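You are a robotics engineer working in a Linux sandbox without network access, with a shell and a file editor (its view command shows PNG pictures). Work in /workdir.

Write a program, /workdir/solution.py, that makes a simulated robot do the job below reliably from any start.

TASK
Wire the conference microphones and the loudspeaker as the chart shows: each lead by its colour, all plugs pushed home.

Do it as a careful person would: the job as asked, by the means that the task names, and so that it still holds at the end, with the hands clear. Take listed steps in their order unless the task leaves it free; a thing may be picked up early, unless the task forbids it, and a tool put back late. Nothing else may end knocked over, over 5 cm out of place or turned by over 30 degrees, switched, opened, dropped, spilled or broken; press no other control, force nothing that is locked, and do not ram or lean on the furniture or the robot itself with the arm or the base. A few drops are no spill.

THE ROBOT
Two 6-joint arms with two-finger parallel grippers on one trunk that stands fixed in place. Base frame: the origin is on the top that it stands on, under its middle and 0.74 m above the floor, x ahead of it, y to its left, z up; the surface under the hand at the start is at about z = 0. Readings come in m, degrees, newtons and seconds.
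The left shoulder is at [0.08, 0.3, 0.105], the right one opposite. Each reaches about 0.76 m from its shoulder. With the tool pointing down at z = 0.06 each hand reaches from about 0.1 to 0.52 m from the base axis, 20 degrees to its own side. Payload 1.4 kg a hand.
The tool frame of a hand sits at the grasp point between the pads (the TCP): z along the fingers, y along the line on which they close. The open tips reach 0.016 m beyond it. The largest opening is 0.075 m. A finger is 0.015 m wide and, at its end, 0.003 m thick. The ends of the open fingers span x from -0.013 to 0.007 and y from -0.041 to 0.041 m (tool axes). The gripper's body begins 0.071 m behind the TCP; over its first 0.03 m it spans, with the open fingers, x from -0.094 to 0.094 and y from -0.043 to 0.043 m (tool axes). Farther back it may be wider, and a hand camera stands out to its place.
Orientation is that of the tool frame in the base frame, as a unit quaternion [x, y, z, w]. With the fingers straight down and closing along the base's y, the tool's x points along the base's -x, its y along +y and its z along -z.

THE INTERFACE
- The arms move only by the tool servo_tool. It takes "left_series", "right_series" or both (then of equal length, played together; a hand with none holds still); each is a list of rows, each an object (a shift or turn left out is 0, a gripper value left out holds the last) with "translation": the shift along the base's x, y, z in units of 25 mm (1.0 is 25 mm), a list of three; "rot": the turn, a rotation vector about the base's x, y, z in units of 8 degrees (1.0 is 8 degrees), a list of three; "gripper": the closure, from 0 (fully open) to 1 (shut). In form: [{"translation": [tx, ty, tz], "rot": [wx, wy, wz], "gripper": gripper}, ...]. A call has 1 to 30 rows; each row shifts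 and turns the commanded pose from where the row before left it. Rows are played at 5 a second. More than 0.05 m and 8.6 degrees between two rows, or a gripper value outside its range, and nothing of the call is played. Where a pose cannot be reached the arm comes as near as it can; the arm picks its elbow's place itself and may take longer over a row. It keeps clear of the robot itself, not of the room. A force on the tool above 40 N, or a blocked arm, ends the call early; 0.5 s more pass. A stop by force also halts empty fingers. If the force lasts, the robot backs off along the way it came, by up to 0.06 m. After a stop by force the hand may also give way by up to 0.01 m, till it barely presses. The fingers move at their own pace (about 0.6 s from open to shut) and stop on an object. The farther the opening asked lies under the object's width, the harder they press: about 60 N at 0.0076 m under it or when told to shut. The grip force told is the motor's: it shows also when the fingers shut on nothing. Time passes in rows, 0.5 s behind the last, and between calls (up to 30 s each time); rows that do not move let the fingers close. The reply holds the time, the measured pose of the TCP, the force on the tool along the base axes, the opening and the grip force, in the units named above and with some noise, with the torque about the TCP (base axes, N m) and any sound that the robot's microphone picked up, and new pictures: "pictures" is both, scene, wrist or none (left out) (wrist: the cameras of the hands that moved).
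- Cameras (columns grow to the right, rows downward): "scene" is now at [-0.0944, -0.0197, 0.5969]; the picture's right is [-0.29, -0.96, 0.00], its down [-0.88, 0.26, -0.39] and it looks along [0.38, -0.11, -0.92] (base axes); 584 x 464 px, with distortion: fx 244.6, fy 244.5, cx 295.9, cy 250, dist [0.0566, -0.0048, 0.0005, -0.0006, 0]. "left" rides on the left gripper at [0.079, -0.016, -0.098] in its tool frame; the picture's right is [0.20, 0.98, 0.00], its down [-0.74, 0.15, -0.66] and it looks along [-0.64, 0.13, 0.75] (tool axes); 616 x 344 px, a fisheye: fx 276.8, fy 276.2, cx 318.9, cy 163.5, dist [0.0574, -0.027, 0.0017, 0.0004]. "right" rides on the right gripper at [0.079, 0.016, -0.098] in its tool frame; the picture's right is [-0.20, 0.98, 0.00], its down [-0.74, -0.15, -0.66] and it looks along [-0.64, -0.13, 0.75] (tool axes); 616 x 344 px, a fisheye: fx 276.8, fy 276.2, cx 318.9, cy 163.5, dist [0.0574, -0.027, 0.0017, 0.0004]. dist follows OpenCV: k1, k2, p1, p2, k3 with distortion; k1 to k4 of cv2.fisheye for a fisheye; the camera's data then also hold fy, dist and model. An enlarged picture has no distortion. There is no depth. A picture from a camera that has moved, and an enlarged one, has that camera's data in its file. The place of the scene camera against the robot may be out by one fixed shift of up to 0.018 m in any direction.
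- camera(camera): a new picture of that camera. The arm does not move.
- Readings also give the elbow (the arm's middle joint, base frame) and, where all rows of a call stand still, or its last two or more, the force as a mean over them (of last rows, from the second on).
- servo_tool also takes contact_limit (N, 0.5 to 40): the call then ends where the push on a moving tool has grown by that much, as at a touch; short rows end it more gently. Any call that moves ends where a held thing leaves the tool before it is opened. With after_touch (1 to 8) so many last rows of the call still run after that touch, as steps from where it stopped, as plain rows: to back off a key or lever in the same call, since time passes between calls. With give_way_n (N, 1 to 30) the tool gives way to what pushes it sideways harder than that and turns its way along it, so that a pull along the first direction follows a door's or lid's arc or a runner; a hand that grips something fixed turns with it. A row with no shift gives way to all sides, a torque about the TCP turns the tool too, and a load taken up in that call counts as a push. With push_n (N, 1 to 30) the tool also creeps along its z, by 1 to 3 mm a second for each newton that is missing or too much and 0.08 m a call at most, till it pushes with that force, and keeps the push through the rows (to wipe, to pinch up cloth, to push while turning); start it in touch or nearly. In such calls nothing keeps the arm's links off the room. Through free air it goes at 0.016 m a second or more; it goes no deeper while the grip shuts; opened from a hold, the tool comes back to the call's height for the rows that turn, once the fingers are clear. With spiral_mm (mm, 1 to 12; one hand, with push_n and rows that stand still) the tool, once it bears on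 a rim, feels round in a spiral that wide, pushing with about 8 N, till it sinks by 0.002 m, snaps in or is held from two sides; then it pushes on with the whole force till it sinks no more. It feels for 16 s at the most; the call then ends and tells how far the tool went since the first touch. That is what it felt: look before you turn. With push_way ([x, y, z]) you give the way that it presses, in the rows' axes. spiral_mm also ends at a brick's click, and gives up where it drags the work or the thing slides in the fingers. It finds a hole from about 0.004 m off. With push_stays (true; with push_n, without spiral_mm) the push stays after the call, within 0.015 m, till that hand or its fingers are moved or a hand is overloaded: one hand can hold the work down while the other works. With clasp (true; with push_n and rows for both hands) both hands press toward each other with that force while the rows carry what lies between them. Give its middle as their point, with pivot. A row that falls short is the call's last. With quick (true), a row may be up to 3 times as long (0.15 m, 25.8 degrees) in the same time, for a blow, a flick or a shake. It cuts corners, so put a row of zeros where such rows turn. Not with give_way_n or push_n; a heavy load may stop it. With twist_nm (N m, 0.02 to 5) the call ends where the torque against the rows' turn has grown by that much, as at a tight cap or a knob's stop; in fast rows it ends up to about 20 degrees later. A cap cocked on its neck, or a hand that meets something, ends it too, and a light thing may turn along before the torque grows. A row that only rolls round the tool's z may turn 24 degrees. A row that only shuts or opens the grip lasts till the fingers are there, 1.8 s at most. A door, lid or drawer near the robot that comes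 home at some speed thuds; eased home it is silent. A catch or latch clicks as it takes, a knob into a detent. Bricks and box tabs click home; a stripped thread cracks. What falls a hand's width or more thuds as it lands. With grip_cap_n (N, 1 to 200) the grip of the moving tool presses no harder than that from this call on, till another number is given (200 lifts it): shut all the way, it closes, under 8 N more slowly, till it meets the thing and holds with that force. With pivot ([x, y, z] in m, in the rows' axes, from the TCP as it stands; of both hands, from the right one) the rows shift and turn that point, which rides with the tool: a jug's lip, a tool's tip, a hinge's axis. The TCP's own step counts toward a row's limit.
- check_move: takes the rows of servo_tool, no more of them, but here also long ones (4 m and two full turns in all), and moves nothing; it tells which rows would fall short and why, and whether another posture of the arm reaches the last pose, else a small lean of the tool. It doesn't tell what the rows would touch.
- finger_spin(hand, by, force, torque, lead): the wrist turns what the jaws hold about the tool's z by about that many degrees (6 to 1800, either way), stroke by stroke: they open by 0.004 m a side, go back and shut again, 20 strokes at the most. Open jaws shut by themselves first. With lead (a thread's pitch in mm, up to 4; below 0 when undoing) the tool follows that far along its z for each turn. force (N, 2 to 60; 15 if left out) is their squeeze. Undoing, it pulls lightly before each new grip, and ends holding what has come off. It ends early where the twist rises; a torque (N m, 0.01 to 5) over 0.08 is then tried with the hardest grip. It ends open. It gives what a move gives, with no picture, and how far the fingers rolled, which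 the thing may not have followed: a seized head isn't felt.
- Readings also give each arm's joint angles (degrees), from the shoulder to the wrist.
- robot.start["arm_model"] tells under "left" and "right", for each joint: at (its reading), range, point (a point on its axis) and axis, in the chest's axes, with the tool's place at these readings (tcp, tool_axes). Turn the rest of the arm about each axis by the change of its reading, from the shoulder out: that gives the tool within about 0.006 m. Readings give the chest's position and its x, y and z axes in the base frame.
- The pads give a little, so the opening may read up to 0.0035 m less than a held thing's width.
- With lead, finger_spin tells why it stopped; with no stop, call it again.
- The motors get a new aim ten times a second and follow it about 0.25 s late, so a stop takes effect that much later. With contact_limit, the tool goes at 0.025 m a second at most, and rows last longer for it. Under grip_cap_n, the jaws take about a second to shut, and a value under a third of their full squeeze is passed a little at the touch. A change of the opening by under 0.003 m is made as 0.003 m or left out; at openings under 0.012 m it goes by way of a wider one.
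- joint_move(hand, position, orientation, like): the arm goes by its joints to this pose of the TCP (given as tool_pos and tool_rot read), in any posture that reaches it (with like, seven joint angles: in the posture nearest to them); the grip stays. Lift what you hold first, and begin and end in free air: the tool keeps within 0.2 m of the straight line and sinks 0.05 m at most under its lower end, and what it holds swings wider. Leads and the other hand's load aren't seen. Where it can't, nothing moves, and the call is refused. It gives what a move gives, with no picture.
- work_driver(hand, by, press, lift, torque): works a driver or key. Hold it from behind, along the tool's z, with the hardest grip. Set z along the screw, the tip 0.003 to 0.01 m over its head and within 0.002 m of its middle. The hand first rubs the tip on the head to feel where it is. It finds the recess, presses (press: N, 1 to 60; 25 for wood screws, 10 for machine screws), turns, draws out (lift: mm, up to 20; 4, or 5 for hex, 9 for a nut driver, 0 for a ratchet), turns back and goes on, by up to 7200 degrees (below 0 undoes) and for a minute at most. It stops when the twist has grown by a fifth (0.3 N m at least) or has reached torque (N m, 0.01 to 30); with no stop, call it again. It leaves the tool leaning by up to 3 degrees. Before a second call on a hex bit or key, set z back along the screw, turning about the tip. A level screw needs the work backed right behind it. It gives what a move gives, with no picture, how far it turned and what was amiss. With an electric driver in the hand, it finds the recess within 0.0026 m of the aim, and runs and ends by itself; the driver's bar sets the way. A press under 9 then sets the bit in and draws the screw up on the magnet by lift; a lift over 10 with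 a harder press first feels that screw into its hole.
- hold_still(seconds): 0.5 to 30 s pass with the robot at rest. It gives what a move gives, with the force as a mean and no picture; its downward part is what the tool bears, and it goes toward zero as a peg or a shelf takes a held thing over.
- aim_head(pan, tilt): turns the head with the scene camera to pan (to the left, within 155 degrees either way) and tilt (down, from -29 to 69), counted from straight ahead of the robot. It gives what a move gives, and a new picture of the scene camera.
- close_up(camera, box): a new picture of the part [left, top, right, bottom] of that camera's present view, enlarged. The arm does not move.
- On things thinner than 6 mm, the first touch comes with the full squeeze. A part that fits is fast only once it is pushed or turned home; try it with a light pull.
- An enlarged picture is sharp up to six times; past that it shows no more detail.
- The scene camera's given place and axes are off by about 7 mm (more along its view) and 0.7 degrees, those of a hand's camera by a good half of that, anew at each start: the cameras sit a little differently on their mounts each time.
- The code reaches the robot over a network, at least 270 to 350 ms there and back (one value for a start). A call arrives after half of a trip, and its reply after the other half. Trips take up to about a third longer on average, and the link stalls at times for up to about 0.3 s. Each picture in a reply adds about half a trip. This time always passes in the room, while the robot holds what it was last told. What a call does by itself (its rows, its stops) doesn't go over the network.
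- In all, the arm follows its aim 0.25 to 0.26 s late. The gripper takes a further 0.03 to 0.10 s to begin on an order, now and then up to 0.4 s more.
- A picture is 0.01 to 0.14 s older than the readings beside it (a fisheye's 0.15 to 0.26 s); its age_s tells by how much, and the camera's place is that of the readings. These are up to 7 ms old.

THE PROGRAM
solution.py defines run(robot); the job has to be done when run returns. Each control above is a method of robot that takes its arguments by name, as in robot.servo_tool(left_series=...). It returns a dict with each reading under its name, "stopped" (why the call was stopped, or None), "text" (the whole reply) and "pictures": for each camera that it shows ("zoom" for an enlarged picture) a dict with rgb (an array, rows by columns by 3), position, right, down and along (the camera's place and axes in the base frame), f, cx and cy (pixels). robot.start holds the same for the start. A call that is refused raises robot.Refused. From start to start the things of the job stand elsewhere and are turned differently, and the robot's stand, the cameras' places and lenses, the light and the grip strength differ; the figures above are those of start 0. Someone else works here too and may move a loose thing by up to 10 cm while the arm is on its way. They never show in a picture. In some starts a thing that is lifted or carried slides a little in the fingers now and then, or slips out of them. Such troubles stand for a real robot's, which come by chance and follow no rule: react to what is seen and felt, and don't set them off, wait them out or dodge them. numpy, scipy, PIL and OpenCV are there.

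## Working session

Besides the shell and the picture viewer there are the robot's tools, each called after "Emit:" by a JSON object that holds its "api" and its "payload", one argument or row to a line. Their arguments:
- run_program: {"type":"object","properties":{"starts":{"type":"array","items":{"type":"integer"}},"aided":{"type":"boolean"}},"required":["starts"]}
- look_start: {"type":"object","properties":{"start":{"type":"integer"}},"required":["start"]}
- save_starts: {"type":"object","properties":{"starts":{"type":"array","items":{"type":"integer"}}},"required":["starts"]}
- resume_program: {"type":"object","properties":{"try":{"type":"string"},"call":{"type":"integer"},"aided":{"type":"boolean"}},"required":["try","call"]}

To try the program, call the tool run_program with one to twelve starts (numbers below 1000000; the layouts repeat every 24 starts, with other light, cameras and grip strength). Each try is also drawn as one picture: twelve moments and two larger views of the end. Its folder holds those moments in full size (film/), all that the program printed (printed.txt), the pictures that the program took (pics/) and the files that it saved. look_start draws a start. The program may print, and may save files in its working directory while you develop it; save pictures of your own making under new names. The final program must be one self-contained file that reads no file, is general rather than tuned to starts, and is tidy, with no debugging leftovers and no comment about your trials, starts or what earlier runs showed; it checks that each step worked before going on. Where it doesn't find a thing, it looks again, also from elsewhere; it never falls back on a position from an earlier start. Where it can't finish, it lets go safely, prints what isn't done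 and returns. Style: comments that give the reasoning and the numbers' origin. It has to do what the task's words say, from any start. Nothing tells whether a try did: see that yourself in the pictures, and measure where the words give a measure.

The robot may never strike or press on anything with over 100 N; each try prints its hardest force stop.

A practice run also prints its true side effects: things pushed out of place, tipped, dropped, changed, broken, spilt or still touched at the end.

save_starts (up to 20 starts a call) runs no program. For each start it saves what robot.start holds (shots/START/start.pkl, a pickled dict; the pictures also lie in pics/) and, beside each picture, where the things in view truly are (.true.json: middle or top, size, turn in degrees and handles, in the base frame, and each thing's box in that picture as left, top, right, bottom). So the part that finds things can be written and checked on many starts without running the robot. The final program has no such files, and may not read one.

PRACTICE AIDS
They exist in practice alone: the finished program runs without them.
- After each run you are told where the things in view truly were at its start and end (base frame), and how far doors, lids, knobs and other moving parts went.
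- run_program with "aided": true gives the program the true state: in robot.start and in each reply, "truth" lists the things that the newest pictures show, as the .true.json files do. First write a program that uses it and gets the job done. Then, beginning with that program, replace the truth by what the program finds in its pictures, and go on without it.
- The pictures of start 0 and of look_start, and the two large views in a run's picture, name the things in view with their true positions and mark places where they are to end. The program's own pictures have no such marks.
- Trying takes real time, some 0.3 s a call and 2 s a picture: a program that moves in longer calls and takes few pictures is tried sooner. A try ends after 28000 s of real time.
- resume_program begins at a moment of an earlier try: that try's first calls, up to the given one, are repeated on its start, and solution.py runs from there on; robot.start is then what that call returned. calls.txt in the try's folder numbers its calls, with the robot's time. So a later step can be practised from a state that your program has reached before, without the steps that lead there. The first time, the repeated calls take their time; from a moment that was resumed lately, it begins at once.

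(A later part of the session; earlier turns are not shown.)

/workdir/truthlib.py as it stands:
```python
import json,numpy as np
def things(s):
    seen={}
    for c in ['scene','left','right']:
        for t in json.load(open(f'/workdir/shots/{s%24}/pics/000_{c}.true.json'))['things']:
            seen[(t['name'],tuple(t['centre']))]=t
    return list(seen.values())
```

```bash
cd /workdir && cat src/50_units.py src/60_bench.py
```

```text
# ------------------------------------------------------------------------------------------------
# The units.  A unit's frame sits on its top, in the middle of its row of sockets: x toward its
# back, y to the left.  The sizes were measured in enlarged pictures.
# ------------------------------------------------------------------------------------------------

UNIT_HEIGHT, UNIT_FRONT, UNIT_BACK = 42 * MM, -36.4 * MM, 93.6 * MM


def rounded_loop(depth, width, rounding):
    """A level rectangle with round corners; sizes in mm, points in metres."""
    angles = np.add.outer(np.arange(4) * 90, np.linspace(0.01, 89.99, 5)).ravel() * DEG
    circle = np.column_stack([np.cos(angles), np.sin(angles), 0 * angles])
    return (np.sign(circle) * (np.array([depth, width, 0]) / 2 - rounding) + rounding * circle) * MM


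PLATE = rounded_loop(26, 28, 3)  # the light grey plate round each socket
FLAT_HOLE, ROUND_HOLE = rounded_loop(12.5, 8.8, 0.1), rounded_loop(7.2, 7.2, 3.59)
LABEL = place(shift(UNIT_FRONT, 0, -21.1 * MM) @ turn(Y, 90 * DEG), rounded_loop(24, 92, 2.5))


@dataclass
class Unit:
    name: str
    width: float
    sockets: dict  # name -> (y, whether it is round), from left to right
    pose: np.ndarray = None

    def socket(self, name):
        return self.pose @ shift(y=self.sockets[name][0])

    def outline(self, view, pose):
        """The edges of what is light on the dark casing: the label, and the plates' two rims."""
        loops = [(LABEL, 1, 2 * MM)]
        for y, is_round in self.sockets.values():
            hole = ROUND_HOLE if is_round else FLAT_HOLE
            loops += [(PLATE + [0, y, 0], 1, 0.8 * MM), (hole + [0, y, 0], -1, 0.8 * MM)]
        pieces = []
        for loop, outward, spacing in loops:
            points, normals = along_loop(view, pose, loop, spacing)
            pieces.append((points, outward * normals, np.full(len(points), True)))
        return tuple(np.concatenate(piece) for piece in zip(*pieces))

    @staticmethod
    def contrast(inside, outside):
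        darker = ramp(np.log((inside.max(-1) + 3) / (outside.max(-1) + 3)), 0.05, 0.4)
        return darker * tint(outside, "white")


def make_units():
    in_and_out = {"IN": (34 * MM, False), "OUT": (-34 * MM, False)}
    units = [Unit("SPEAKER", 0.11, {"IN": (0.0, True)}),
             Unit("CONTROL", 0.17, {"SPEAKER": (56 * MM, True), "RECORD": (0.0, True),
                                    "MICS": (-56 * MM, False)})]
    units += [Unit(name, 0.12, in_and_out) for name in ("CHAIR", "GUEST", "CLERK")]
    return {unit.name: unit for unit in units}


def label_names(rgb, grey):
    """The units that a label's colour may stand for; `grey` is something grey in the same light.

    The limits are half of what the orange, the green and the purple label measure.
    """
    r, g, b = np.log((rgb + 3) / (grey + 3))
    greenness = g - (r + b) / 2
    if r - b > 0.6:
        return ["CHAIR"]
    if abs(greenness) > 0.1:
        return ["GUEST" if greenness > 0 else "CLERK"]
    return ["SPEAKER", "CONTROL"]


def plate_likeness(view, frame, xs, ys):
    """For a millimetre grid on a level: how much lighter than hole and surround a plate would be."""
    pixels = view.pixels(place(frame, grid(xs, ys, 0)))
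    light = np.log(cv2.GaussianBlur(sample(view.rgb, pixels).sum(-1), (0, 0), 0.8) + 9)

    def ring(radius):
        angles = np.linspace(0, 2 * np.pi, 16, endpoint=False)
        steps = np.rint(radius * np.column_stack([np.cos(angles), np.sin(angles)])).astype(int)
        return np.sort([np.roll(light, step, (0, 1)) for step in steps], 0)

    # The ranks allow for a cable across the plate and for the lettering in front of it.
    likeness = ring(10.5)[3:9].mean(0) - np.maximum(ring(2)[4:].mean(0), ring(21)[9])
    return likeness * view.shows(pixels, 10), light


def find_plates(view, middle, radius):
    """The poses of the free socket plates round a point, each up to quarter turns."""
    steps = np.arange(-radius, radius, MM)
    frame = shift(middle[X], middle[Y], UNIT_HEIGHT)
    likeness, light = plate_likeness(view, frame, steps, steps)
    labels, count = ndimage.label(likeness > 0.3)
    yaws = np.arange(0, 90, 2) * DEG
    corners = place(turn(Z, yaws), grid([-12, -10, 10, 12], [-12, -10, 10, 12], 0).reshape(-1, 3))
    plates = []
    for spot in ndimage.center_of_mass(likeness, labels, range(1, count + 1)):
        lit = sample(light, (corners[..., :2] + spot)[..., ::-1]).mean(1)
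        yaw = np.angle(np.sum(lit * np.exp(4j * yaws))) / 4
        plates.append(frame @ shift(*(np.array(spot) * MM - radius)) @ turn(Z, yaw))
    return plates


def colour_at(view, pose, points):
    return np.median(sample(view.rgb, view.pixels(place(pose, points.reshape(-1, 3)))), 0)


def sight_units(view, middle, radius, units):
    """(unit, fit) for whatever looks like a unit with a free socket near a point.

    Each plate is tried as each socket of each unit.  A try is right where the unit's other plates
    and its label are then found in their places.
    """
    label = grid(UNIT_FRONT, np.linspace(-41, 41, 21) * MM, np.array([-31, -30, -12, -11]) * MM)
    sightings = []
    for plate in find_plates(view, middle, radius):
        grey, dark = colour_at(view, plate, 0.7 * PLATE), colour_at(view, plate, 1.3 * PLATE)
        for unit, quarter in itertools.product(units, range(4)):
            for y, _ in unit.sockets.values():
                pose = plate @ turn(Z, quarter * 90 * DEG) @ shift(y=-y)
                corners = grid([UNIT_FRONT, 0.02], [-unit.width / 2, unit.width / 2], [-0.03, 0])
                if (place(inverse(pose), view.eye)[X] > -0.15  # its front would be turned away
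                        or not view.shows(view.pixels(place(pose, corners))).all()):
                    continue
                colour = colour_at(view, pose, label)
                if colour.max() > 1.1 * dark.max() and unit.name in label_names(colour, grey):
                    fit = fit_outline(view, unit, pose, (30, 30, 30, 0.01, 0.01, 8), 4 * MM)
                    if fit.support > 0.4:
                        sightings.append((unit, fit))
    return sightings


def best_sightings(sightings):
    """Name -> fit.  Of two that claim one spot, that which explains more plates is right."""
    chosen = {}
    for unit, fit in sorted(sightings, key=lambda s: -s[1].support ** 2 * len(s[0].sockets)):
        if unit.name not in chosen and all(gap(fit.pose, other.pose)[0] > 0.095
                                           for other in chosen.values()):
            chosen[unit.name] = fit
    return chosen
# ------------------------------------------------------------------------------------------------
# What stands on the table, and ways for the arms between it
# ------------------------------------------------------------------------------------------------

# In a unit's frame: a microphone's gooseneck with its head, as balls, and the loudspeaker's tower.
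GOOSENECK = np.array([(77, 0, z, 7) for z in range(5, 120, 16)]
                     + [(72, 0, 135, 7), (66, 0, 152, 7), (56, 0, 178, 16)]) * MM
TOWER = np.array([(32, -52, 0), (92, 52, 110)]) * MM
MAST = np.array([(-0.15, -0.04, 0), (0.01, 0.04, 0.7)])  # carries the head; in the base frame


def box(pose, corners):
    """The middle and the half sizes of a box between two corners."""
    low, high = np.asarray(corners)
    return pose @ shift(*(low + high) / 2), (high - low) / 2


class Bench:
    """The things that the arms have to keep clear of."""

    def __init__(self):
        self.units = make_units()
        self.head_fix = np.eye(4)  # the head camera's error, as far as it is known
        self.plugged = {}  # (unit, socket) -> colour

    def socket(self, key):
        return self.units[key[0]].socket(key[1])

    def row(self):
        """A frame on the table under the middle of the row of sockets, x toward the chart."""
        spots = np.array([unit.pose[:3, 3] for unit in self.units.values()])
        along = np.linalg.svd(spots - spots.mean(0))[2][0]
        along *= np.sign(along @ sum(unit.pose[:3, Y] for unit in self.units.values()))
        return shift(*spots.mean(0)[:2]) @ turn(Z, np.arctan2(-along[X], along[Y]))

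    def correct(self, error):
        """Shift all that the head camera has shown, and will show."""
        self.head_fix = shift(*error) @ self.head_fix
        for unit in self.units.values():
            unit.pose = shift(*error) @ unit.pose

    def casings(self):
        return [box(unit.pose, [(UNIT_FRONT, -unit.width / 2, -UNIT_HEIGHT),
                                (UNIT_BACK, unit.width / 2, 0)]) for unit in self.units.values()]

    def boxes(self):
        # The chart leans back by 30 degrees from just behind the units; the wall is behind it.
        chart = box(self.row() @ shift(x=0.115) @ turn(Y, 30 * DEG),
                    [(0, -0.24, 0), (0.1, 0.25, 0.32)])
        wall = box(self.row(), [(0.30, -2, 0), (1, 2, 2)])
        return self.casings() + [box(self.units["SPEAKER"].pose, TOWER), chart, wall,
                                 box(np.eye(4), MAST)]

    def balls(self):
        """The goosenecks, and the plugs that are in, with the upright part of their cables."""
        stub = np.array([(0, 0, z, 11) for z in (12, 30, 48)]) * MM
        groups = [(unit.pose, GOOSENECK) for unit in self.units.values() if "OUT" in unit.sockets]
        groups += [(self.socket(key), stub) for key in self.plugged]
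        return (np.vstack([place(pose, balls[:, :3]) for pose, balls in groups]),
                np.concatenate([balls[:, 3] for _, balls in groups]))

    def clearance(self, balls, table=True):
        """The narrowest gap between an arm's balls and the table with all that stands on it."""
        centres, radii = balls
        gaps = table * [centres[..., Z]] + [box_distance(centres, *each) for each in self.boxes()]
        return np.minimum((np.min(gaps, 0) - radii).min(-1), ball_clearance(balls, self.balls()))


def rest_joints(hand, yaw=0.0, out=0.22, height=0.33, pitch=50 * DEG):
    """An arm folded up over its base: above all on the table, and out of the head camera's way."""
    return joints_for(hand, shift(*ARM_BASE[hand][:2]) @ turn(Z, yaw) @ shift(out, 0, height)
                      @ turn(Y, np.pi - pitch))


def plan_route(hand, start, goal, room):
    """A path of joint angles along which `room` (joint angles -> metres to spare) stays ample.

    It is the shortest way through some random postures between the two ends and the folded arm;
    a leg is only checked once a shortest way would use it.
    """
    ends = np.array([start, goal])
    end_points, end_room = tool_pose(hand, ends)[:, :3, 3], room(ends)
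    random = np.random.default_rng(0)
    for wanted, count in ((0.03, 120), (0.02, 200), (0.008, 300)):
        def free(q):  # near an end that has little room, less will have to do
            away = length(tool_pose(hand, q)[:, None, :3, 3] - end_points)
            return room(q) > np.minimum((end_room - 4 * MM + 0.1 * away).min(1), wanted)

        mix = random.dirichlet([0.6, 0.6, 0.35], count)
        nodes = mix @ [start, goal, rest_joints(hand)]
        nodes[:, 0] = mix[:, :2] @ ends[:, 0] / mix[:, :2].sum(1)
        nodes += random.normal(size=nodes.shape) * random.uniform(0, 20 * DEG, (count, 1))
        nodes = np.vstack([ends, nodes[free(nodes) & (joint_room(nodes) > 2 * DEG)]])
        weighted = nodes * [0.4, 0.4, 0.35, 0.25, 0.2, 0.08]  # each joint's lever, in metres
        legs = length(weighted[:, None] - weighted) + 0.01
        for _ in range(count):
            before = dijkstra(legs, indices=1, return_predecessors=True)[1]
            if before[0] < 0:
                break
            path, node = [], 0
            while node != 1:
                a, b = nodes[node], nodes[before[node]]
                if not free(joint_line(hand, a, b, 0.012, 3 * DEG)).all():
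                    legs[node, before[node]] = legs[before[node], node] = 0
                    break
                path.append(joint_line(hand, a, b))
                node = before[node]
            else:
                return np.vstack(path)
    raise Setback(f"there is no free way for the {hand} arm")
```

```bash
cd /workdir && cat src/70_plan.py t14.py
```

```text
# ------------------------------------------------------------------------------------------------
# Choosing grips and places.  Many choices are drawn up, each gets a cost, and the cheapest is taken.
# ------------------------------------------------------------------------------------------------

STAND_OFF = 0.06  # from where a hand first looks: well over the 0.025 m that the arms may be off
LOOK_OPENING, NEAR_OPENING = 0.06, 0.034
LEASH = 0.22  # a cable is 0.325 m long; 0.03 m at each end runs straight on, the rest is slack
TAIL = np.array([PLUG_TAIL - 0.03, 0, 0])  # where that straight end stops
# A plug that is home, in its socket's frame: nose down, its y toward the front.
SEATED = shift(z=PLUG_FACE) @ turn(Y, 90 * DEG) @ turn(X, -90 * DEG)
# Plans stay this far inside the joints' ranges, to leave room for steering by sight.  A straight
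# elbow and a wrist swayed by a right angle steer badly, so they get more.
SPARE_LOW, SPARE_HIGH = np.array([[6, 6, 22, 7, 14, 8], [6, 6, 6, 7, 14, 8]]) * DEG


def grasp(lean, along, depth):
    """The tool's pose in a plug's frame, the jaws closing along the plug's y.

    At a `lean` of 0 the fingers come straight down on the lying plug, the camera over its cable;
    at 90 degrees they come from behind, at -90 from the front.  The point `along` the plug's axis
    lies `depth` behind the middle of the fingertips.
    """
    return shift(x=along) @ turn(Y, np.pi - lean) @ shift(z=depth - FINGERTIP[0, Z])


def plugging_grasp(pitch):
    """By the wide faces, so that the hand leans toward the front by `pitch` when the plug is in."""
    return turn(X, 90 * DEG) @ grasp(90 * DEG + pitch, 0, 6 * MM)


def choices(*values):
    """All combinations of some values, as one array for each."""
    return np.array(list(itertools.product(*values)), float).T


def cheapest(costs, failure):
    if not np.isfinite(costs).any():
        raise Setback(failure)
    return costs.argmin()


def improve(costs_of, samples, steps, failure):
    """The cost and the cheapest of some rows of numbers, after trying others round the best."""
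    random = np.random.default_rng(0)
    for share in (1.0, 0.6, 0.3):
        costs = costs_of(samples)
        best = samples[np.argsort(costs)[:np.clip(np.isfinite(costs).sum(), 1, 20)]]
        near = random.choice(best, 1000) + random.normal(size=(1000, len(steps))) * steps * share
        samples = np.vstack([best, near])
    costs = costs_of(samples)
    return costs.min(), samples[cheapest(costs, failure)]


def posture_cost(hand, tools):
    q = joints_for(hand, tools)
    spare = np.minimum(q - JOINT_LOW - SPARE_LOW, JOINT_HIGH - SPARE_HIGH - q).min(-1)
    return np.where(spare > 0, 1 - ramp(spare, 0, 12 * DEG), np.inf)


def swollen(balls, points):
    """Balls that allow for a hand whose place at some point is known, but its turn only to 3°."""
    centres, radii = balls
    return centres, radii + 3 * DEG * length(centres - points[..., None, :])


def stand_cost(bench, hand, tools, opening, by_sight=False):
    """How awkward tool poses are; infinite where out of reach or too near to something.

    A hand that is steered `by_sight` of what stands on the table may come much nearer to it.
    """
    costs = posture_cost(hand, tools)
    fine = np.isfinite(costs)
    balls = arm_balls(hand, joints_for(hand, tools[fine]), opening)
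    if by_sight:
        balls = swollen(balls, place(tools[fine], [0, 0, FINGERTIP[0, Z]]))
    room = bench.clearance(balls, table=not by_sight) - (0 if by_sight else 0.012)
    room[(balls[0][..., Z] < balls[1]).any(-1)] = -1
    costs[fine] += np.where(room > 0, 2 * (1 - ramp(room, 0, 0.02)), np.inf)
    return costs


def approach_cost(bench, hand, tools, opening, by_sight=False):
    """The cost of standing at tool poses and of coming to them along the fingers."""
    return (stand_cost(bench, hand, tools, opening, by_sight)
            + stand_cost(bench, hand, tools @ shift(z=-STAND_OFF), LOOK_OPENING))


def plan_pick(bench, hand, pose, alongs=(-2 * MM,), opening=NEAR_OPENING):
    """The cost and the grasp for picking a plug up at one of some places along it.

    Leans up to 40 degrees leave the nose free.  Those round 180 are the same with the hand turned
    about, its camera over the nose, for plugs that point toward the arm.
    """
    quarter, tilt, lean, along = choices(range(4), (0, -12, 12, -24, 24),
                                         [*range(-10, 41, 10), *range(160, 221, 10)], alongs)
    grasps = turn(X, (90 * quarter + tilt) * DEG) @ grasp(lean * DEG, along, 3 * MM)
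    costs = (approach_cost(bench, hand, pose @ grasps, opening, True) + np.abs(tilt) / 10
             + np.minimum(np.abs(lean - 20), np.abs(lean - 170) + 40) / 30)
    best = cheapest(costs, f"the {hand} hand cannot get at the plug")
    return costs[best], grasps[best]


def plan_plugging(bench, hand, plug, key):
    """The cost and the grasp for plugging into a socket.

    The more the hand leans, the further it is from the goosenecks and the loudspeaker's tower, but
    the flatter is its camera's view of the socket.
    """
    pitches = np.arange(33, 46, 3)
    grasps = plugging_grasp(pitches * DEG)
    tools = bench.socket(key) @ SEATED @ grasps
    above = shift(z=plug.tip - PLUG_FACE + 0.01) @ tools
    costs = (approach_cost(bench, hand, above, 2 * PLUG_RADIUS, True) + posture_cost(hand, tools)
             + pitches / 10)
    best = cheapest(costs, f"the {hand} hand cannot get at {' '.join(key)}")
    return costs[best], grasps[best]


def nose_grasps(plug):
    """The helper's grasps with their costs: from any of four sides, in line or at an angle."""
    quarter, slant = choices(range(4), np.array([0, 30, 60]) * DEG)
    # The fingertips are 9 mm wide; their nearer corner stays this far from the plug's body.
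    margin = 9 * MM if plug.is_round else 4.5 * MM
    grasps = grasp(slant - 90 * DEG, PLUG_FACE + margin + 4.5 * MM * np.sin(slant),
                   3 * MM * np.sin(slant))
    return turn(X, quarter * 90 * DEG) @ grasps, slant / (30 * DEG) + (quarter != 2)


def hands_clear(grasp_a, grasps_b):
    """Whether two hands on one plug keep clear of each other, either of them open."""
    def bulk(grasps, opening):
        centres, radii = hand_balls(opening)
        return swollen((place(grasps, centres), radii), np.zeros(3))

    return np.all([ball_clearance(bulk(grasp_a, a), bulk(grasps_b, b)) > -2 * MM
                   for a, b in ((0.016, NEAR_OPENING), (NEAR_OPENING, 0.008))], 0)


@dataclass
class HandOver:
    held: np.ndarray  # the plug in the worker's tool frame (its frame may have been turned over)
    first: np.ndarray  # where the plug is when the helper takes it,
    vice: np.ndarray  # with this grasp,
    second: np.ndarray  # and where it is when the worker takes it back


def plan_hand_over(bench, worker, plug, held, final, other_end, anchored):
    """Where and how the helper holds a plug while the worker changes to the `final` grasp.

    The plug stays about level, and the worker comes at it from above both times: the cable then
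    hangs down out of its way.  Little height and nearness to the lead's `other_end` disturb the
    lead least; if that end is `anchored` in a socket, the cable's length is a hard limit.
    """
    helper = OTHER[worker]
    helds = held @ turn(X, np.array([0, np.pi]))  # a plug looks the same turned over
    vices, vice_costs = nose_grasps(plug)
    fitting = [hands_clear(inverse(each), vices) & hands_clear(final, vices) for each in helds]
    if not np.any(fitting):
        raise Setback("the plug's nose is not free")
    toward_helper = np.sign(ARM_BASE[helper][Y]) * 90 * DEG
    wrist_up = np.arctan2(-helds[:, Z, Y], -helds[:, Z, Z])  # the roll that has the worker on top

    def hand_overs(samples):
        way, vice, x, y, z, yaw, dip, first_roll, second_roll, swing = samples.T
        way, vice = np.int_(way), np.int_(vice)
        first, second = (shift(x, y, z) @ turn(Z, toward_helper + yaw + side * swing) @ turn(Y, dip)
                         for side in (-1, 1))
        return HandOver(helds[way], first @ turn(X, wrist_up[way] + first_roll),
                        vices[vice], second @ turn(X, 90 * DEG + second_roll))

    def costs_of(samples):
        each = hand_overs(samples)
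        stages = [(worker, each.first @ inverse(each.held)), (helper, each.first @ each.vice),
                  (worker, each.second @ final), (helper, each.second @ each.vice)]
        stretch = length(place(np.array([each.first, each.second]), TAIL) - other_end).max(0)
        costs = (vice_costs[np.int_(samples[:, 1])] + length(samples[:, 6:]) / (25 * DEG)
                 + each.first[:, Z, 3] / 0.03 + np.maximum(stretch - 0.14, 0) / 0.025
                 + np.where(anchored & (stretch > LEASH), np.inf, 0))
        rough = costs + sum(posture_cost(hand, tools @ shift(z=-back))
                            for hand, tools in stages for back in (0, STAND_OFF))
        few, rest = np.split(np.argsort(rough), [300])  # clearances take long to work out
        costs[rest] = np.inf
        costs[few] += sum(approach_cost(bench, hand, tools[few], NEAR_OPENING)
                          for hand, tools in stages)
        return costs

    count, random = 20000, np.random.default_rng(0)
    spread = np.r_[0, 0, 0.12, 0.15, 0.02, np.array([35, 12, 15, 15, 8]) * DEG]
    samples = np.r_[0, 0, other_end[:2], 0.16, np.zeros(5)] + random.normal(0, spread, (count, 10))
    samples[:, :2] = random.choice(np.argwhere(fitting), count)
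    cost, best = improve(costs_of, samples, spread / 3, "there is no place for the hands to meet")
    return cost, hand_overs(best)


def plan_lay_down(bench, hand, held, load, wish, anchor):
    """The tool pose that lays a held plug down near the pose `wish`, on the free table."""
    count, random = 3000, np.random.default_rng(0)
    spots = wish[:3, 3] + random.normal(0, 0.05, (count, 3))
    tools = (shift(*spots.T) @ turn(Z, random.uniform(-np.pi, np.pi, count))
             @ turn(Y, np.pi - random.uniform(-30, 40, count) * DEG))
    tools[:, Z, 3] -= (place(tools, load[:, :3])[..., Z] - load[:, 3]).min(1) - 3 * MM
    poses = tools @ held
    costs = (length((spots - wish[:3, 3])[:, :2]) / 0.03 + 4 * np.abs(poses[:, Z, X])
             + np.abs(wrap(heading(poses) - heading(wish))))
    if anchor is not None:
        costs[length(place(poses, TAIL) - anchor) > LEASH] = np.inf
    costs += approach_cost(bench, hand, shift(z=0.03) @ tools, NEAR_OPENING)
    return tools[cheapest(costs, "there is no place to lay the plug down")]
from dev import *
from lib import *
from truthlib import things
import time,sys
NM={'SPEAKER':'loudspeaker','CONTROL':'control unit','CHAIR':'chair microphone','GUEST':'guest microphone','CLERK':'clerk microphone'}
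W={'white':[('CONTROL','SPEAKER'),('SPEAKER','IN')],'red':[('CHAIR','IN'),('CONTROL','MICS')],'blue':[('CHAIR','OUT'),('GUEST','IN')],'yellow':[('GUEST','OUT'),('CLERK','IN')]}
def world(s):
    T=things(s);D={t['name']:t for t in T};b=Bench()
    for n in b.units:
        if NM[n] in D: t=D[NM[n]];b.units[n].pose=shift(*t['centre'][:2],.042)@turn(Z,(t['yaw']+90)*DEG)@shift(x=-.0286)
    if s in (20,23):
        d=glob.glob('runs/01[12]_start%d'%s)[0];S=[]
        V=[View(load(e['file'])) for e in readlog(d) if e['name']=='close_up'][:6]
        for v,m in zip(V,itertools.product((.25,.52),(-.34,0,.34))): S+=sight_units(v,m,.3,make_units().values())
        F=best_sightings(S);off=b.units['CONTROL'].pose[:3,3]-F['CONTROL'].pose[:3,3]
        for n in F: b.units[n].pose=shift(*off)@F[n].pose
    if b.units['CHAIR'].pose is None:
        P=b.units['GUEST'].pose.copy();P[:3,3]=.54*P[:3,3]+.46*b.units['CONTROL'].pose[:3,3];b.units['CHAIR'].pose=P
    PL={c:[shift(*t['centre'][:2],.0075)@turn(Z,(t['yaw']+90)*DEG) for t in T if t['name']==c+' plug'] for c in W}
    return b,PL
def desc(h,pl):
    V,_=nose_grasps(pl);k=np.abs(V-h.vice).sum((1,2)).argmin()
    return '%s y%.0f v%d/%d'%(np.round(h.first[:3,3]*100).astype(int),heading(h.first)/DEG,k//3,k%3)
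if __name__=='__main__':
  for s in map(int,sys.argv[1:]):
    b,PL=world(s)
    for c in W:
        pl=Plug(c);P=sorted(PL[c],key=lambda p:p[1,3]*(1 if c in('white','red') else -1))
        for i,key in enumerate(W[c]):
            out=[]
            for h in HANDS:
                try:
                    c1,fin=plan_plugging(b,h,pl,key);c2,g=plan_pick(b,h,P[i]);t=time.time()
                    c3,H=plan_hand_over(b,h,pl,inverse(g),fin,place(b.socket(W[c][0])@SEATED,TAIL) if i else P[1][:3,3],i==1)
                    out.append('%s %.1f(%d) %.1f %.1f %s'%(h[0],c1,round(np.arccos(fin[0,2])/DEG),c2,c3,desc(H,pl)))
                except Setback as e: out.append(h[0]+' '+str(e)[-12:])
            print(s,c[0],i,' | '.join(out))
  print(time.time()-t)
```

```bash
cd /workdir && cat old/70_job_a.py exp/dbg.py exp/e9.py exp/e10.py exp/e11.py exp/e12.py
```

```text
# ------------------------------------------------------------------------------------------------
# The job
# ------------------------------------------------------------------------------------------------

def grasp(lean, along, depth):
    """The tool's pose in a plug's frame, the jaws closing along the plug's y.

    At a `lean` of 0 the fingers come straight down on the lying plug, the camera over its cable;
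    at 90 degrees they come from behind, at -90 from the front.  The point `along` the plug's axis
    lies `depth` behind the middle of the fingertips.
    """
    return shift(x=along) @ turn(Y, np.pi - lean) @ shift(z=depth - FINGERTIP[0, Z])


PLUG_RADIUS = 7.5 * MM
LEASH = 0.23
NOSE_DOWN = turn(Y, 90 * DEG)


class Job:
    def __init__(self, robot):
        self.rig = Rig(robot)
        self.bench = Bench()
        self.held = {}  # hand -> the pose of the plug that it holds, in its tool frame

    # -- getting ready ---------------------------------------------------------------------------

    def fold(self, hand):
        rig = self.rig
        tool, q = rig.tool(hand), rig.joints(hand)
        out = length(tool[:2, 3] - ARM_BASE[hand][:2])
        stops = [q, rest_joints(hand, q[0], out, min(tool[Z, 3] + 0.06, 0.3), 12 * DEG),
                 rest_joints(hand, q[0], out, 0.3, 40 * DEG), rest_joints(hand)]
        rig.follow(hand, np.vstack([joint_line(hand, a, b) for a, b in zip(stops, stops[1:])]))

    def calibrate(self, hand):
        rig = self.rig
        for pitch in (58, 72, 50, 85, 65):
            posture = rest_joints(hand, out=0.24, height=0.37, pitch=pitch * DEG)
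            rig.follow(hand, joint_line(hand, rig.joints(hand), posture), FULL_OPENING)
            backdrop = hand_view(rig, hand, 0.27, 0.07)
            sightings = []
            for opening in (0.04, 0.012):
                opening = rig.grip(hand, opening)
                view = hand_view(rig, hand, 0.27, 0.07)
                sightings.append((view, rig.tool(hand), opening, fingertip_pixels(view, backdrop)))
            rig.grip(hand, FULL_OPENING)
            fix = None if any(s[-1] is None for s in sightings) else fit_mount(sightings)
            if fix is not None:
                rig.mount[hand] = fix @ rig.mount[hand]
                rig.follow(hand, joint_line(hand, rig.joints(hand), rest_joints(hand)))
                return
        raise Setback(f"the {hand} camera does not show its fingertips")

    def survey(self):
        rig, bench = self.rig, self.bench
        rig.call("aim_head", pan=0, tilt=50)
        sightings = []
        for middle in itertools.product((0.5, 0.28, 0.7), (0, -0.3, 0.3), [UNIT_HEIGHT]):
            view = head_view(rig, middle, 0.22)
            sightings += sight_units(view, middle, 0.3, bench.units.values())
            fits = best_sightings([s for s in sightings if s[1].support > 0.8])
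            if len(fits) == len(bench.units):
                break
        else:
            raise Setback("not all units are in sight")
        error = UNIT_HEIGHT - np.median([fit.pose[Z, 3] for fit in fits.values()])
        for name, fit in fits.items():
            ray = fit.pose[:3, 3] - view.eye
            bench.units[name].pose = shift(*ray * (UNIT_HEIGHT - error - fit.pose[Z, 3]) / ray[Z]) @ fit.pose
        bench.correct(UP * error)

    def loose_plugs(self, plug, middle, radius):
        bench = self.bench
        view = head_view(self.rig, middle, radius, bench.head_fix)
        fits = []
        for spot in view.at_height(plug_spots(view, plug.colour, view.scale(middle)), PLUG_RADIUS):
            sight = np.linspace(spot, view.eye, 120)
            if min(box_distance(sight, *each).min() for each in bench.boxes()[:-1]) > 0:
                fit = fit_loose_plug(view, plug, spot)
                if fit.support > 0.6:
                    fits.append(fit)
        return fits

    # -- moving ----------------------------------------------------------------------------------

    def room(self, hand, q):
        balls = self.rig.balls(hand, q)
        return np.minimum(self.bench.clearance(balls),
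                          ball_clearance(balls, self.rig.balls(OTHER[hand])))

    def travel(self, hand, goal, anchor=None, opening=None):
        def room(q):
            if anchor is None:
                return self.room(hand, q)
            slack = LEASH + 0.05 - length(tool_pose(hand, q)[..., :3, 3] - anchor)
            return np.minimum(self.room(hand, q), slack)

        self.rig.follow(hand, plan_route(hand, self.rig.joints(hand), goal, room), opening)

    # -- gripping --------------------------------------------------------------------------------

    def look_at_plug(self, hand, plug, guess, reach):
        rig = self.rig
        spread = np.clip((reach + 0.03) / length(guess[:3, 3] - (rig.tool(hand) @ rig.mount[hand])[:3, 3]), 0.25, 0.45)
        view = hand_view(rig, hand, spread, 0.15)
        covers = rig.finger_solids(hand)
        fit = locate(view, plug, guess @ turn(X, np.array([0, -9, 9]) * DEG), (20, 20, 20, 5, 5, 5), reach, covers)
        if fit.support < 0.5:
            raise Setback(f"the {hand} camera does not show the {plug.colour} plug")
        return fit.pose

    def close_in(self, hand, plug, pose, hold, opening):
        """Steer the open jaws round a plug, looking again after each move."""
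        rig = self.rig
        for back, tolerance in ((0.02, 2.5 * MM), (0.0, 1.2 * MM)):
            for _ in range(4):
                rig.glide(hand, pose @ hold @ shift(z=-back), opening=opening)
                pose = self.look_at_plug(hand, plug, pose, 6 * MM)
                distance, angle = gap(rig.tool(hand), pose @ hold @ shift(z=-back))
                if distance < tolerance and angle < 3 * DEG:
                    break
        return pose

    def take(self, hand, plug, pose, widths):
        rig = self.rig
        held = inverse(rig.tool(hand)) @ pose
        width = rig.grip(hand, 0.0)
        if not widths[0] < width < widths[1]:
            raise Setback(f"the {hand} hand shut on {width / MM:.1f} mm")
        self.hold(hand, plug, held)
        return width

    def hold(self, hand, plug, held):
        self.held[hand] = held
        axis = place(held, grid(np.linspace(-0.03, plug.tip - 0.005, 7), 0, 0))
        self.rig.load[hand] = np.c_[axis, np.full(len(axis), PLUG_RADIUS)]

    def let_go(self, hand, back, opening=0.036):
        rig = self.rig
        rig.grip(hand, opening)
        self.held.pop(hand, None)
        rig.load[hand] = np.zeros((0, 4))
        rig.glide(hand, rig.tool(hand) @ shift(z=-back))

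    def pick(self, hand, plug, pose):
        rig = self.rig
        hold = grasp(20 * DEG, -2 * MM, 4 * MM)
        self.travel(hand, joints_for(hand, pose @ hold @ shift(z=-0.055)), opening=FULL_OPENING)
        seen = self.look_at_plug(hand, plug, pose, 0.035)
        seen = self.close_in(hand, plug, seen, hold, 0.032)
        self.bench.correct((seen - pose)[:3, 3] * [1, 1, 0])
        self.take(hand, plug, seen, (0.0125, 0.0175))
        rig.glide(hand, shift(z=0.05) @ rig.tool(hand))

    def plan_hand_over(self, worker, vice, final, rolls, near, anchor):
        helper = OTHER[worker]
        random = np.random.default_rng(0)
        count = 20000
        spots = near + random.uniform(-0.2, 0.2, (count, 3))
        spots[:, Z] = random.uniform(0.12, 0.2, count)
        tilts = random.normal(0, 12 * DEG, (2, count))
        first = (shift(*spots.T) @ turn(Z, random.uniform(-np.pi, np.pi, count))
                 @ turn(Y, tilts[0]) @ turn(X, tilts[1]))
        second = first @ turn(X, rolls)
        stages = [(worker, first @ inverse(self.held[worker]), 0.016), (helper, first @ vice, 0.03),
                  (worker, second @ final, 0.03), (helper, second @ vice, 0.012)]
        stages += [(hand, pose @ shift(z=-0.05), 0.04) for hand, pose, _ in stages]
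        joints = [joints_for(hand, pose) for hand, pose, _ in stages]
        limits = np.min([joint_room(q) for q in joints], 0)
        cost = (length(spots - near) / 0.1 + length(tilts.T) / (30 * DEG)
                + 2 * (1 - ramp(limits, 0, 15 * DEG)) + 3 * ramp(length(spots - anchor), 0.17, LEASH))
        cost[(limits < 5 * DEG) | (length(spots - anchor) > LEASH)] = np.inf
        best = np.argsort(cost)[:min(600, np.isfinite(cost).sum())]
        room = np.min([self.bench.clearance(arm_balls(hand, q[best], opening))
                       for (hand, _, opening), q in zip(stages, joints)], 0)
        cost = np.where(room > 0.012, cost[best] + 3 * (1 - ramp(room, 0.01, 0.035)), np.inf)
        if not np.isfinite(cost).any():
            raise Setback("there is no place where the hands can meet")
        return first[best[cost.argmin()]], second[best[cost.argmin()]]

    def regrip(self, worker, plug, near, anchor, pitch):
        rig, helper = self.rig, OTHER[worker]
        roll = 0 if plug.is_round else (90 if worker == "right" else -90) * DEG
        vice = turn(X, np.pi) @ grasp(-90 * DEG, plug.face + 5.5 * MM if not plug.is_round else plug.face + 8 * MM, 0)
        final = turn(X, np.pi - roll) @ grasp(90 * DEG + pitch, 0, 6 * MM)
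        first, second = self.plan_hand_over(worker, vice, final, roll, near, anchor)
        self.travel(worker, joints_for(worker, first @ inverse(self.held[worker])), anchor)
        self.pass_to(helper, plug, vice, (0.004, 0.0125))
        rig.glide(helper, second @ inverse(self.held[helper]))
        self.pass_to(worker, plug, final, (0.012, 0.0155))
        return final

    def pass_to(self, taker, plug, hold, widths):
        rig, giver = self.rig, OTHER[taker]
        pose = rig.tool(giver) @ self.held[giver]
        self.travel(taker, joints_for(taker, pose @ hold @ shift(z=-0.05)), opening=0.06)
        pose = self.look_at_plug(taker, plug, pose, 0.025)
        pose = self.close_in(taker, plug, pose, hold, 0.04)
        self.take(taker, plug, pose, widths)
        self.let_go(giver, 0.05)
import pickle,time
np.set_printoptions(precision=1,suppress=True,linewidth=200)
LOG=[]
_logf=None
def dump(e):
    global _logf
    if _logf is None: _logf=open('log.pkl','wb')
    pickle.dump(e,_logf);_logf.flush()
def note(*a):
    with open('notes.txt','a') as f: print('[%d]'%len(LOG),*a,file=f)
_call=Rig.call
def _c(s,control,**k):
    r=_call(s,control,**k)
    e=dict(name=control,k=k,told={h:q.copy() for h,q in s.told.items()},r={a:b for a,b in s.reading.items() if a!='pictures'},pics=list(r['pictures']),mount=dict(s.mount),truth=r.get('truth'))
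    LOG.append(control);e['n']=len(LOG);dump(e)
    known=('t','left_','right_','chest','head','stopped','text','pictures','truth')
    ex={a:b for a,b in r.items() if not (a in known or a.startswith(known[1:5]) or 'joints allow' in a or 'stops so far' in a)}
    if control=='servo_tool' and (ex or r['stopped']): note('EXTRA',r['stopped'],ex)
    return r
Rig.call=_c
_follow=Rig.follow
def _f(s,hand,path,*a,**k):
    q0=s.joints(hand);lag=s.lag[hand].copy()
    r=_follow(s,hand,path,*a,**k)
    dump(dict(name='follow',n=len(LOG),hand=hand,q0=q0,path=path,q1=s.joints(hand),lag=lag))
    return r
Rig.follow=_f
import os,sys,copy
_NP=[0]
def _draw(view,shape,pose,text,covers=(),half=.04,size=300):
    c=view.pixels(pose[:3,3]);h=half*view.scale(pose[:3,3])
    if isinstance(shape,Unit) or h>view.size[0]/2: c=view.size/2;h=view.size[0]/2
    k=size/(2*h);off=c-h
    im=cv2.warpAffine(cv2.GaussianBlur(view.rgb,(0,0),max(.3,.3/k)),np.array([[k,0,(-off[0]+.5)*k-.5],[0,k,(-off[1]+.5)*k-.5]]),(size,size))
    im=np.clip(im*1.25,0,255).astype(np.uint8)
    P,n,_=shape.outline(view,pose);H=hidden(view,place(pose,P),covers)
    for p,hh in zip((view.pixels(place(pose,P))-off+.5)*k-.5,H):
        x,y=int(round(p[0])),int(round(p[1]))
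        if 0<=x<size and 0<=y<size: im[y,x]=(255,0,255) if hh else (0,255,0)
    cv2.putText(im,text,(2,12),0,.45,(255,255,255))
    os.makedirs('f',exist_ok=True);_NP[0]+=1
    cv2.imwrite('fit_%03d_%d.jpg'%(len(LOG),_NP[0]),im[:,:,::-1],[cv2.IMWRITE_JPEG_QUALITY,95,cv2.IMWRITE_JPEG_SAMPLING_FACTOR,cv2.IMWRITE_JPEG_SAMPLING_FACTOR_444])
U6=np.repeat([MM,DEG],3)
_locate=locate
def locate(view,shape,guesses,doubt,reach,covers=(),*a,**k):
    f=_locate(view,shape,guesses,doubt,reach,covers,*a,**k)
    dump(dict(name='locate',n=len(LOG),shape=getattr(shape,'colour',None) or shape.name,guesses=guesses,doubt=doubt,reach=reach,covers=covers,cam=view.pose,pose=f.pose,support=f.support,by=sys._getframe(2).f_code.co_name))
    if view.eye[2]<.5:
        _draw(view,shape,f.pose,'%d %.2f'%(len(LOG),f.support),covers)
        note('  fit %.2f'%f.support,to_vector(inverse(guesses[0])@f.pose)/U6)
    return f
def wrapm(cls,name,show=False):
    fn=getattr(cls,name)
    def w(s,*a,**k):
        note(name,*[x for x in a if isinstance(x,(str,tuple))],'t=%.0f'%s.rig.reading['t'])
        r=fn(s,*a,**k)
        if show: note('  ->',r)
        return r
    setattr(cls,name,w)
def checkpoint(job,**extra):
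    rb=job.rig.robot;job.rig.robot=None
    st=dict(rig=job.rig.__dict__.copy(),units={n:u.pose for n,u in job.bench.units.items()},bench={k:v for k,v in job.bench.__dict__.items() if k!='units'},job={k:v for k,v in job.__dict__.items() if k not in('rig','bench')},extra=extra)
    pickle.dump(st,open('ck%d.pkl'%len(LOG),'wb'));job.rig.robot=rb;note('CHECKPOINT')
def restore(robot,file):
    st=pickle.load(open(file,'rb'));job=Job.__new__(Job);job.rig=Rig.__new__(Rig);job.rig.__dict__.update(st['rig']);job.rig.robot=robot
    job.bench=Bench();job.bench.__dict__.update(st['bench']);job.__dict__.update(st['job'])
    for n,p in st['units'].items(): job.bench.units[n].pose=p
    LOG.extend([0]*int(file.split('ck')[-1][:-4]))
    return job,st['extra']
def look2(job,hand,plug,unit,guess,reach):
    rig=job.rig
    view=hand_view(rig,hand,.45,.15);tool=rig.tool(hand)
    covers=rig.finger_solids(hand)
    fp=locate(view,plug,(tool@job.held[hand])[None],(3,1,3,1,4,1),4*MM,covers,tool)
    job.held[hand]=inverse(tool)@fp.pose
    fu=locate(view,unit,guess[None],(20,20,20,4,4,4),reach,covers+[place(fp.pose,plug.body),place(fp.pose,plug.nose)])
    return fu.pose,fp.pose
def run(robot):
    job,_=restore(robot,'/workdir/runs/018_start3/ck76.pkl');rig=job.rig
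    plug=Plug('blue');unit=job.bench.units['CHAIR'];U=unit.pose;hand='right'
    IN=NOSE_DOWN@turn(X,-90*DEG)
    U,P=look2(job,hand,plug,unit,U,.025)
    for h in (.02,.008,.004,.004):
        S=U@shift(y=-.034)
        rig.glide(hand,S@shift(z=plug.tip+h)@IN@inverse(job.held[hand]))
        U,P=look2(job,hand,plug,unit,U,.006);S=U@shift(y=-.034)
        note('tip',to_vector(inverse(S)@P@shift(x=plug.tip)@inverse(IN))/U6)
    checkpoint(job,U=U)
    r=rig.call('servo_tool',right_series=[{}]*10,push_n=25,spiral_mm=4,push_way=[0,0,-1])
    note(r['text'])
    U,P=look2(job,hand,plug,unit,U,.006);S=U@shift(y=-.034)
    note('tip',to_vector(inverse(S)@P@shift(x=plug.tip)@inverse(IN))/U6)
    head_view(rig,S[:3,3],.1)
def look2(job,hand,plug,unit,guess,reach):
    rig=job.rig
    view=hand_view(rig,hand,.45,.15);tool=rig.tool(hand)
    covers=rig.finger_solids(hand)
    fp=locate(view,plug,(tool@job.held[hand])[None],(3,1,3,1,4,1),4*MM,covers,tool)
    job.held[hand]=inverse(tool)@fp.pose
    fu=locate(view,unit,guess[None],(20,20,20,4,4,4),reach,covers+[place(fp.pose,plug.body),place(fp.pose,plug.nose)])
    return fu.pose,fp.pose

def press(rig,hand,point,F,q=None):
    q=rig.joints(hand) if q is None else q
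    tau=jacobian(hand,q,point).T@np.r_[F,0,0,0]
    goal=q+tau/JOINT_STIFFNESS
    return rig.play(hand,list(np.linspace(rig.told[hand],goal,3)[1:])+[goal]*3)
def run(robot):
    job,ex=restore(robot,'/workdir/runs/019_start3/ck85.pkl');rig=job.rig
    plug=Plug('blue');unit=job.bench.units['CHAIR'];U=ex['U'];hand='right'
    IN=NOSE_DOWN@turn(X,-90*DEG)
    S=U@shift(y=-.034)
    rig.glide(hand,S@shift(z=plug.tip-.003)@IN@inverse(job.held[hand]),.003)
    for F in (0,5,10,15,20,25,30,35,0,-5,-10,0):
        P=rig.tool(hand)@job.held[hand]
        r=press(rig,hand,place(P,[plug.tip,0,0]),-F*S[:3,2])
        U,P=look2(job,hand,plug,unit,U,.006);S=U@shift(y=-.034)
        note(F,'tip',to_vector(inverse(S)@P@shift(x=plug.tip)@inverse(IN))/U6,rig.tool(hand)[:3,3]*1e3,r.get('right_mean force'))
    head_view(rig,S[:3,3],.1)
def look2(job,hand,plug,unit,guess,reach):
    rig=job.rig
    view=hand_view(rig,hand,.45,.15);tool=rig.tool(hand)
    covers=rig.finger_solids(hand)
    fp=locate(view,plug,(tool@job.held[hand])[None],(3,1,3,1,4,1),4*MM,covers,tool)
    job.held[hand]=inverse(tool)@fp.pose
    fu=locate(view,unit,guess[None],(20,20,20,4,4,4),reach,covers+[place(fp.pose,plug.body),place(fp.pose,plug.nose)])
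    return fu.pose,fp.pose

def press(rig,hand,point,F,q=None):
    q=rig.joints(hand) if q is None else q
    tau=jacobian(hand,q,point).T@np.r_[F,0,0,0]
    goal=q+tau/JOINT_STIFFNESS
    return rig.play(hand,list(np.linspace(rig.told[hand],goal,3)[1:])+[goal]*3)

def run(robot):
    job,ex=restore(robot,'/workdir/runs/019_start3/ck85.pkl');rig=job.rig
    plug=Plug('blue');unit=job.bench.units['CHAIR'];U=ex['U'];hand='right'
    IN=NOSE_DOWN@turn(X,-90*DEG)
    S=U@shift(y=-.034)
    r=rig.call('servo_tool',right_series=[{}]*5,push_n=8,spiral_mm=4,push_way=[0,0,-1]);rig.told[hand]=rig.joints(hand)
    note(r['t'])
    U,P=look2(job,hand,plug,unit,U,.01);S=U@shift(y=-.034)
    for F in (0,5,10,15,20,25,30,35,0,-3,-6,0):
        P=rig.tool(hand)@job.held[hand]
        r=press(rig,hand,place(P,[plug.tip,0,0]),-F*S[:3,2])
        U,P=look2(job,hand,plug,unit,U,.015);S=U@shift(y=-.034)
        note(F,'tip',to_vector(inverse(S)@P@shift(x=plug.tip)@inverse(IN))/U6,rig.tool(hand)[:3,3]*1e3,r.get('right_mean force'))
    job.let_go(hand,.05)
    head_view(rig,S[:3,3],.1)
def run(robot):
    job=Job(robot);rig=job.rig
    for h in HANDS: job.fold(h)
    job.survey()
    for hand,colour,spot,yaw in (('right','yellow',(.317,-.358,.0075),90),('left','white',(.275,.218,.0075),-90),('left','red',(.309,.082,.0075),-90)):
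        for k,tilt in enumerate((40,15)):
            R=turn(Z,yaw*DEG)@turn(Y,np.pi+tilt*DEG)
            cam=R@rig.mount[hand]
            T=shift(*(np.array(spot)-place(cam,[0,0,.21])))@R
            job.travel(hand,joints_for(hand,T))
            hand_view(rig,hand,.3,0)
```

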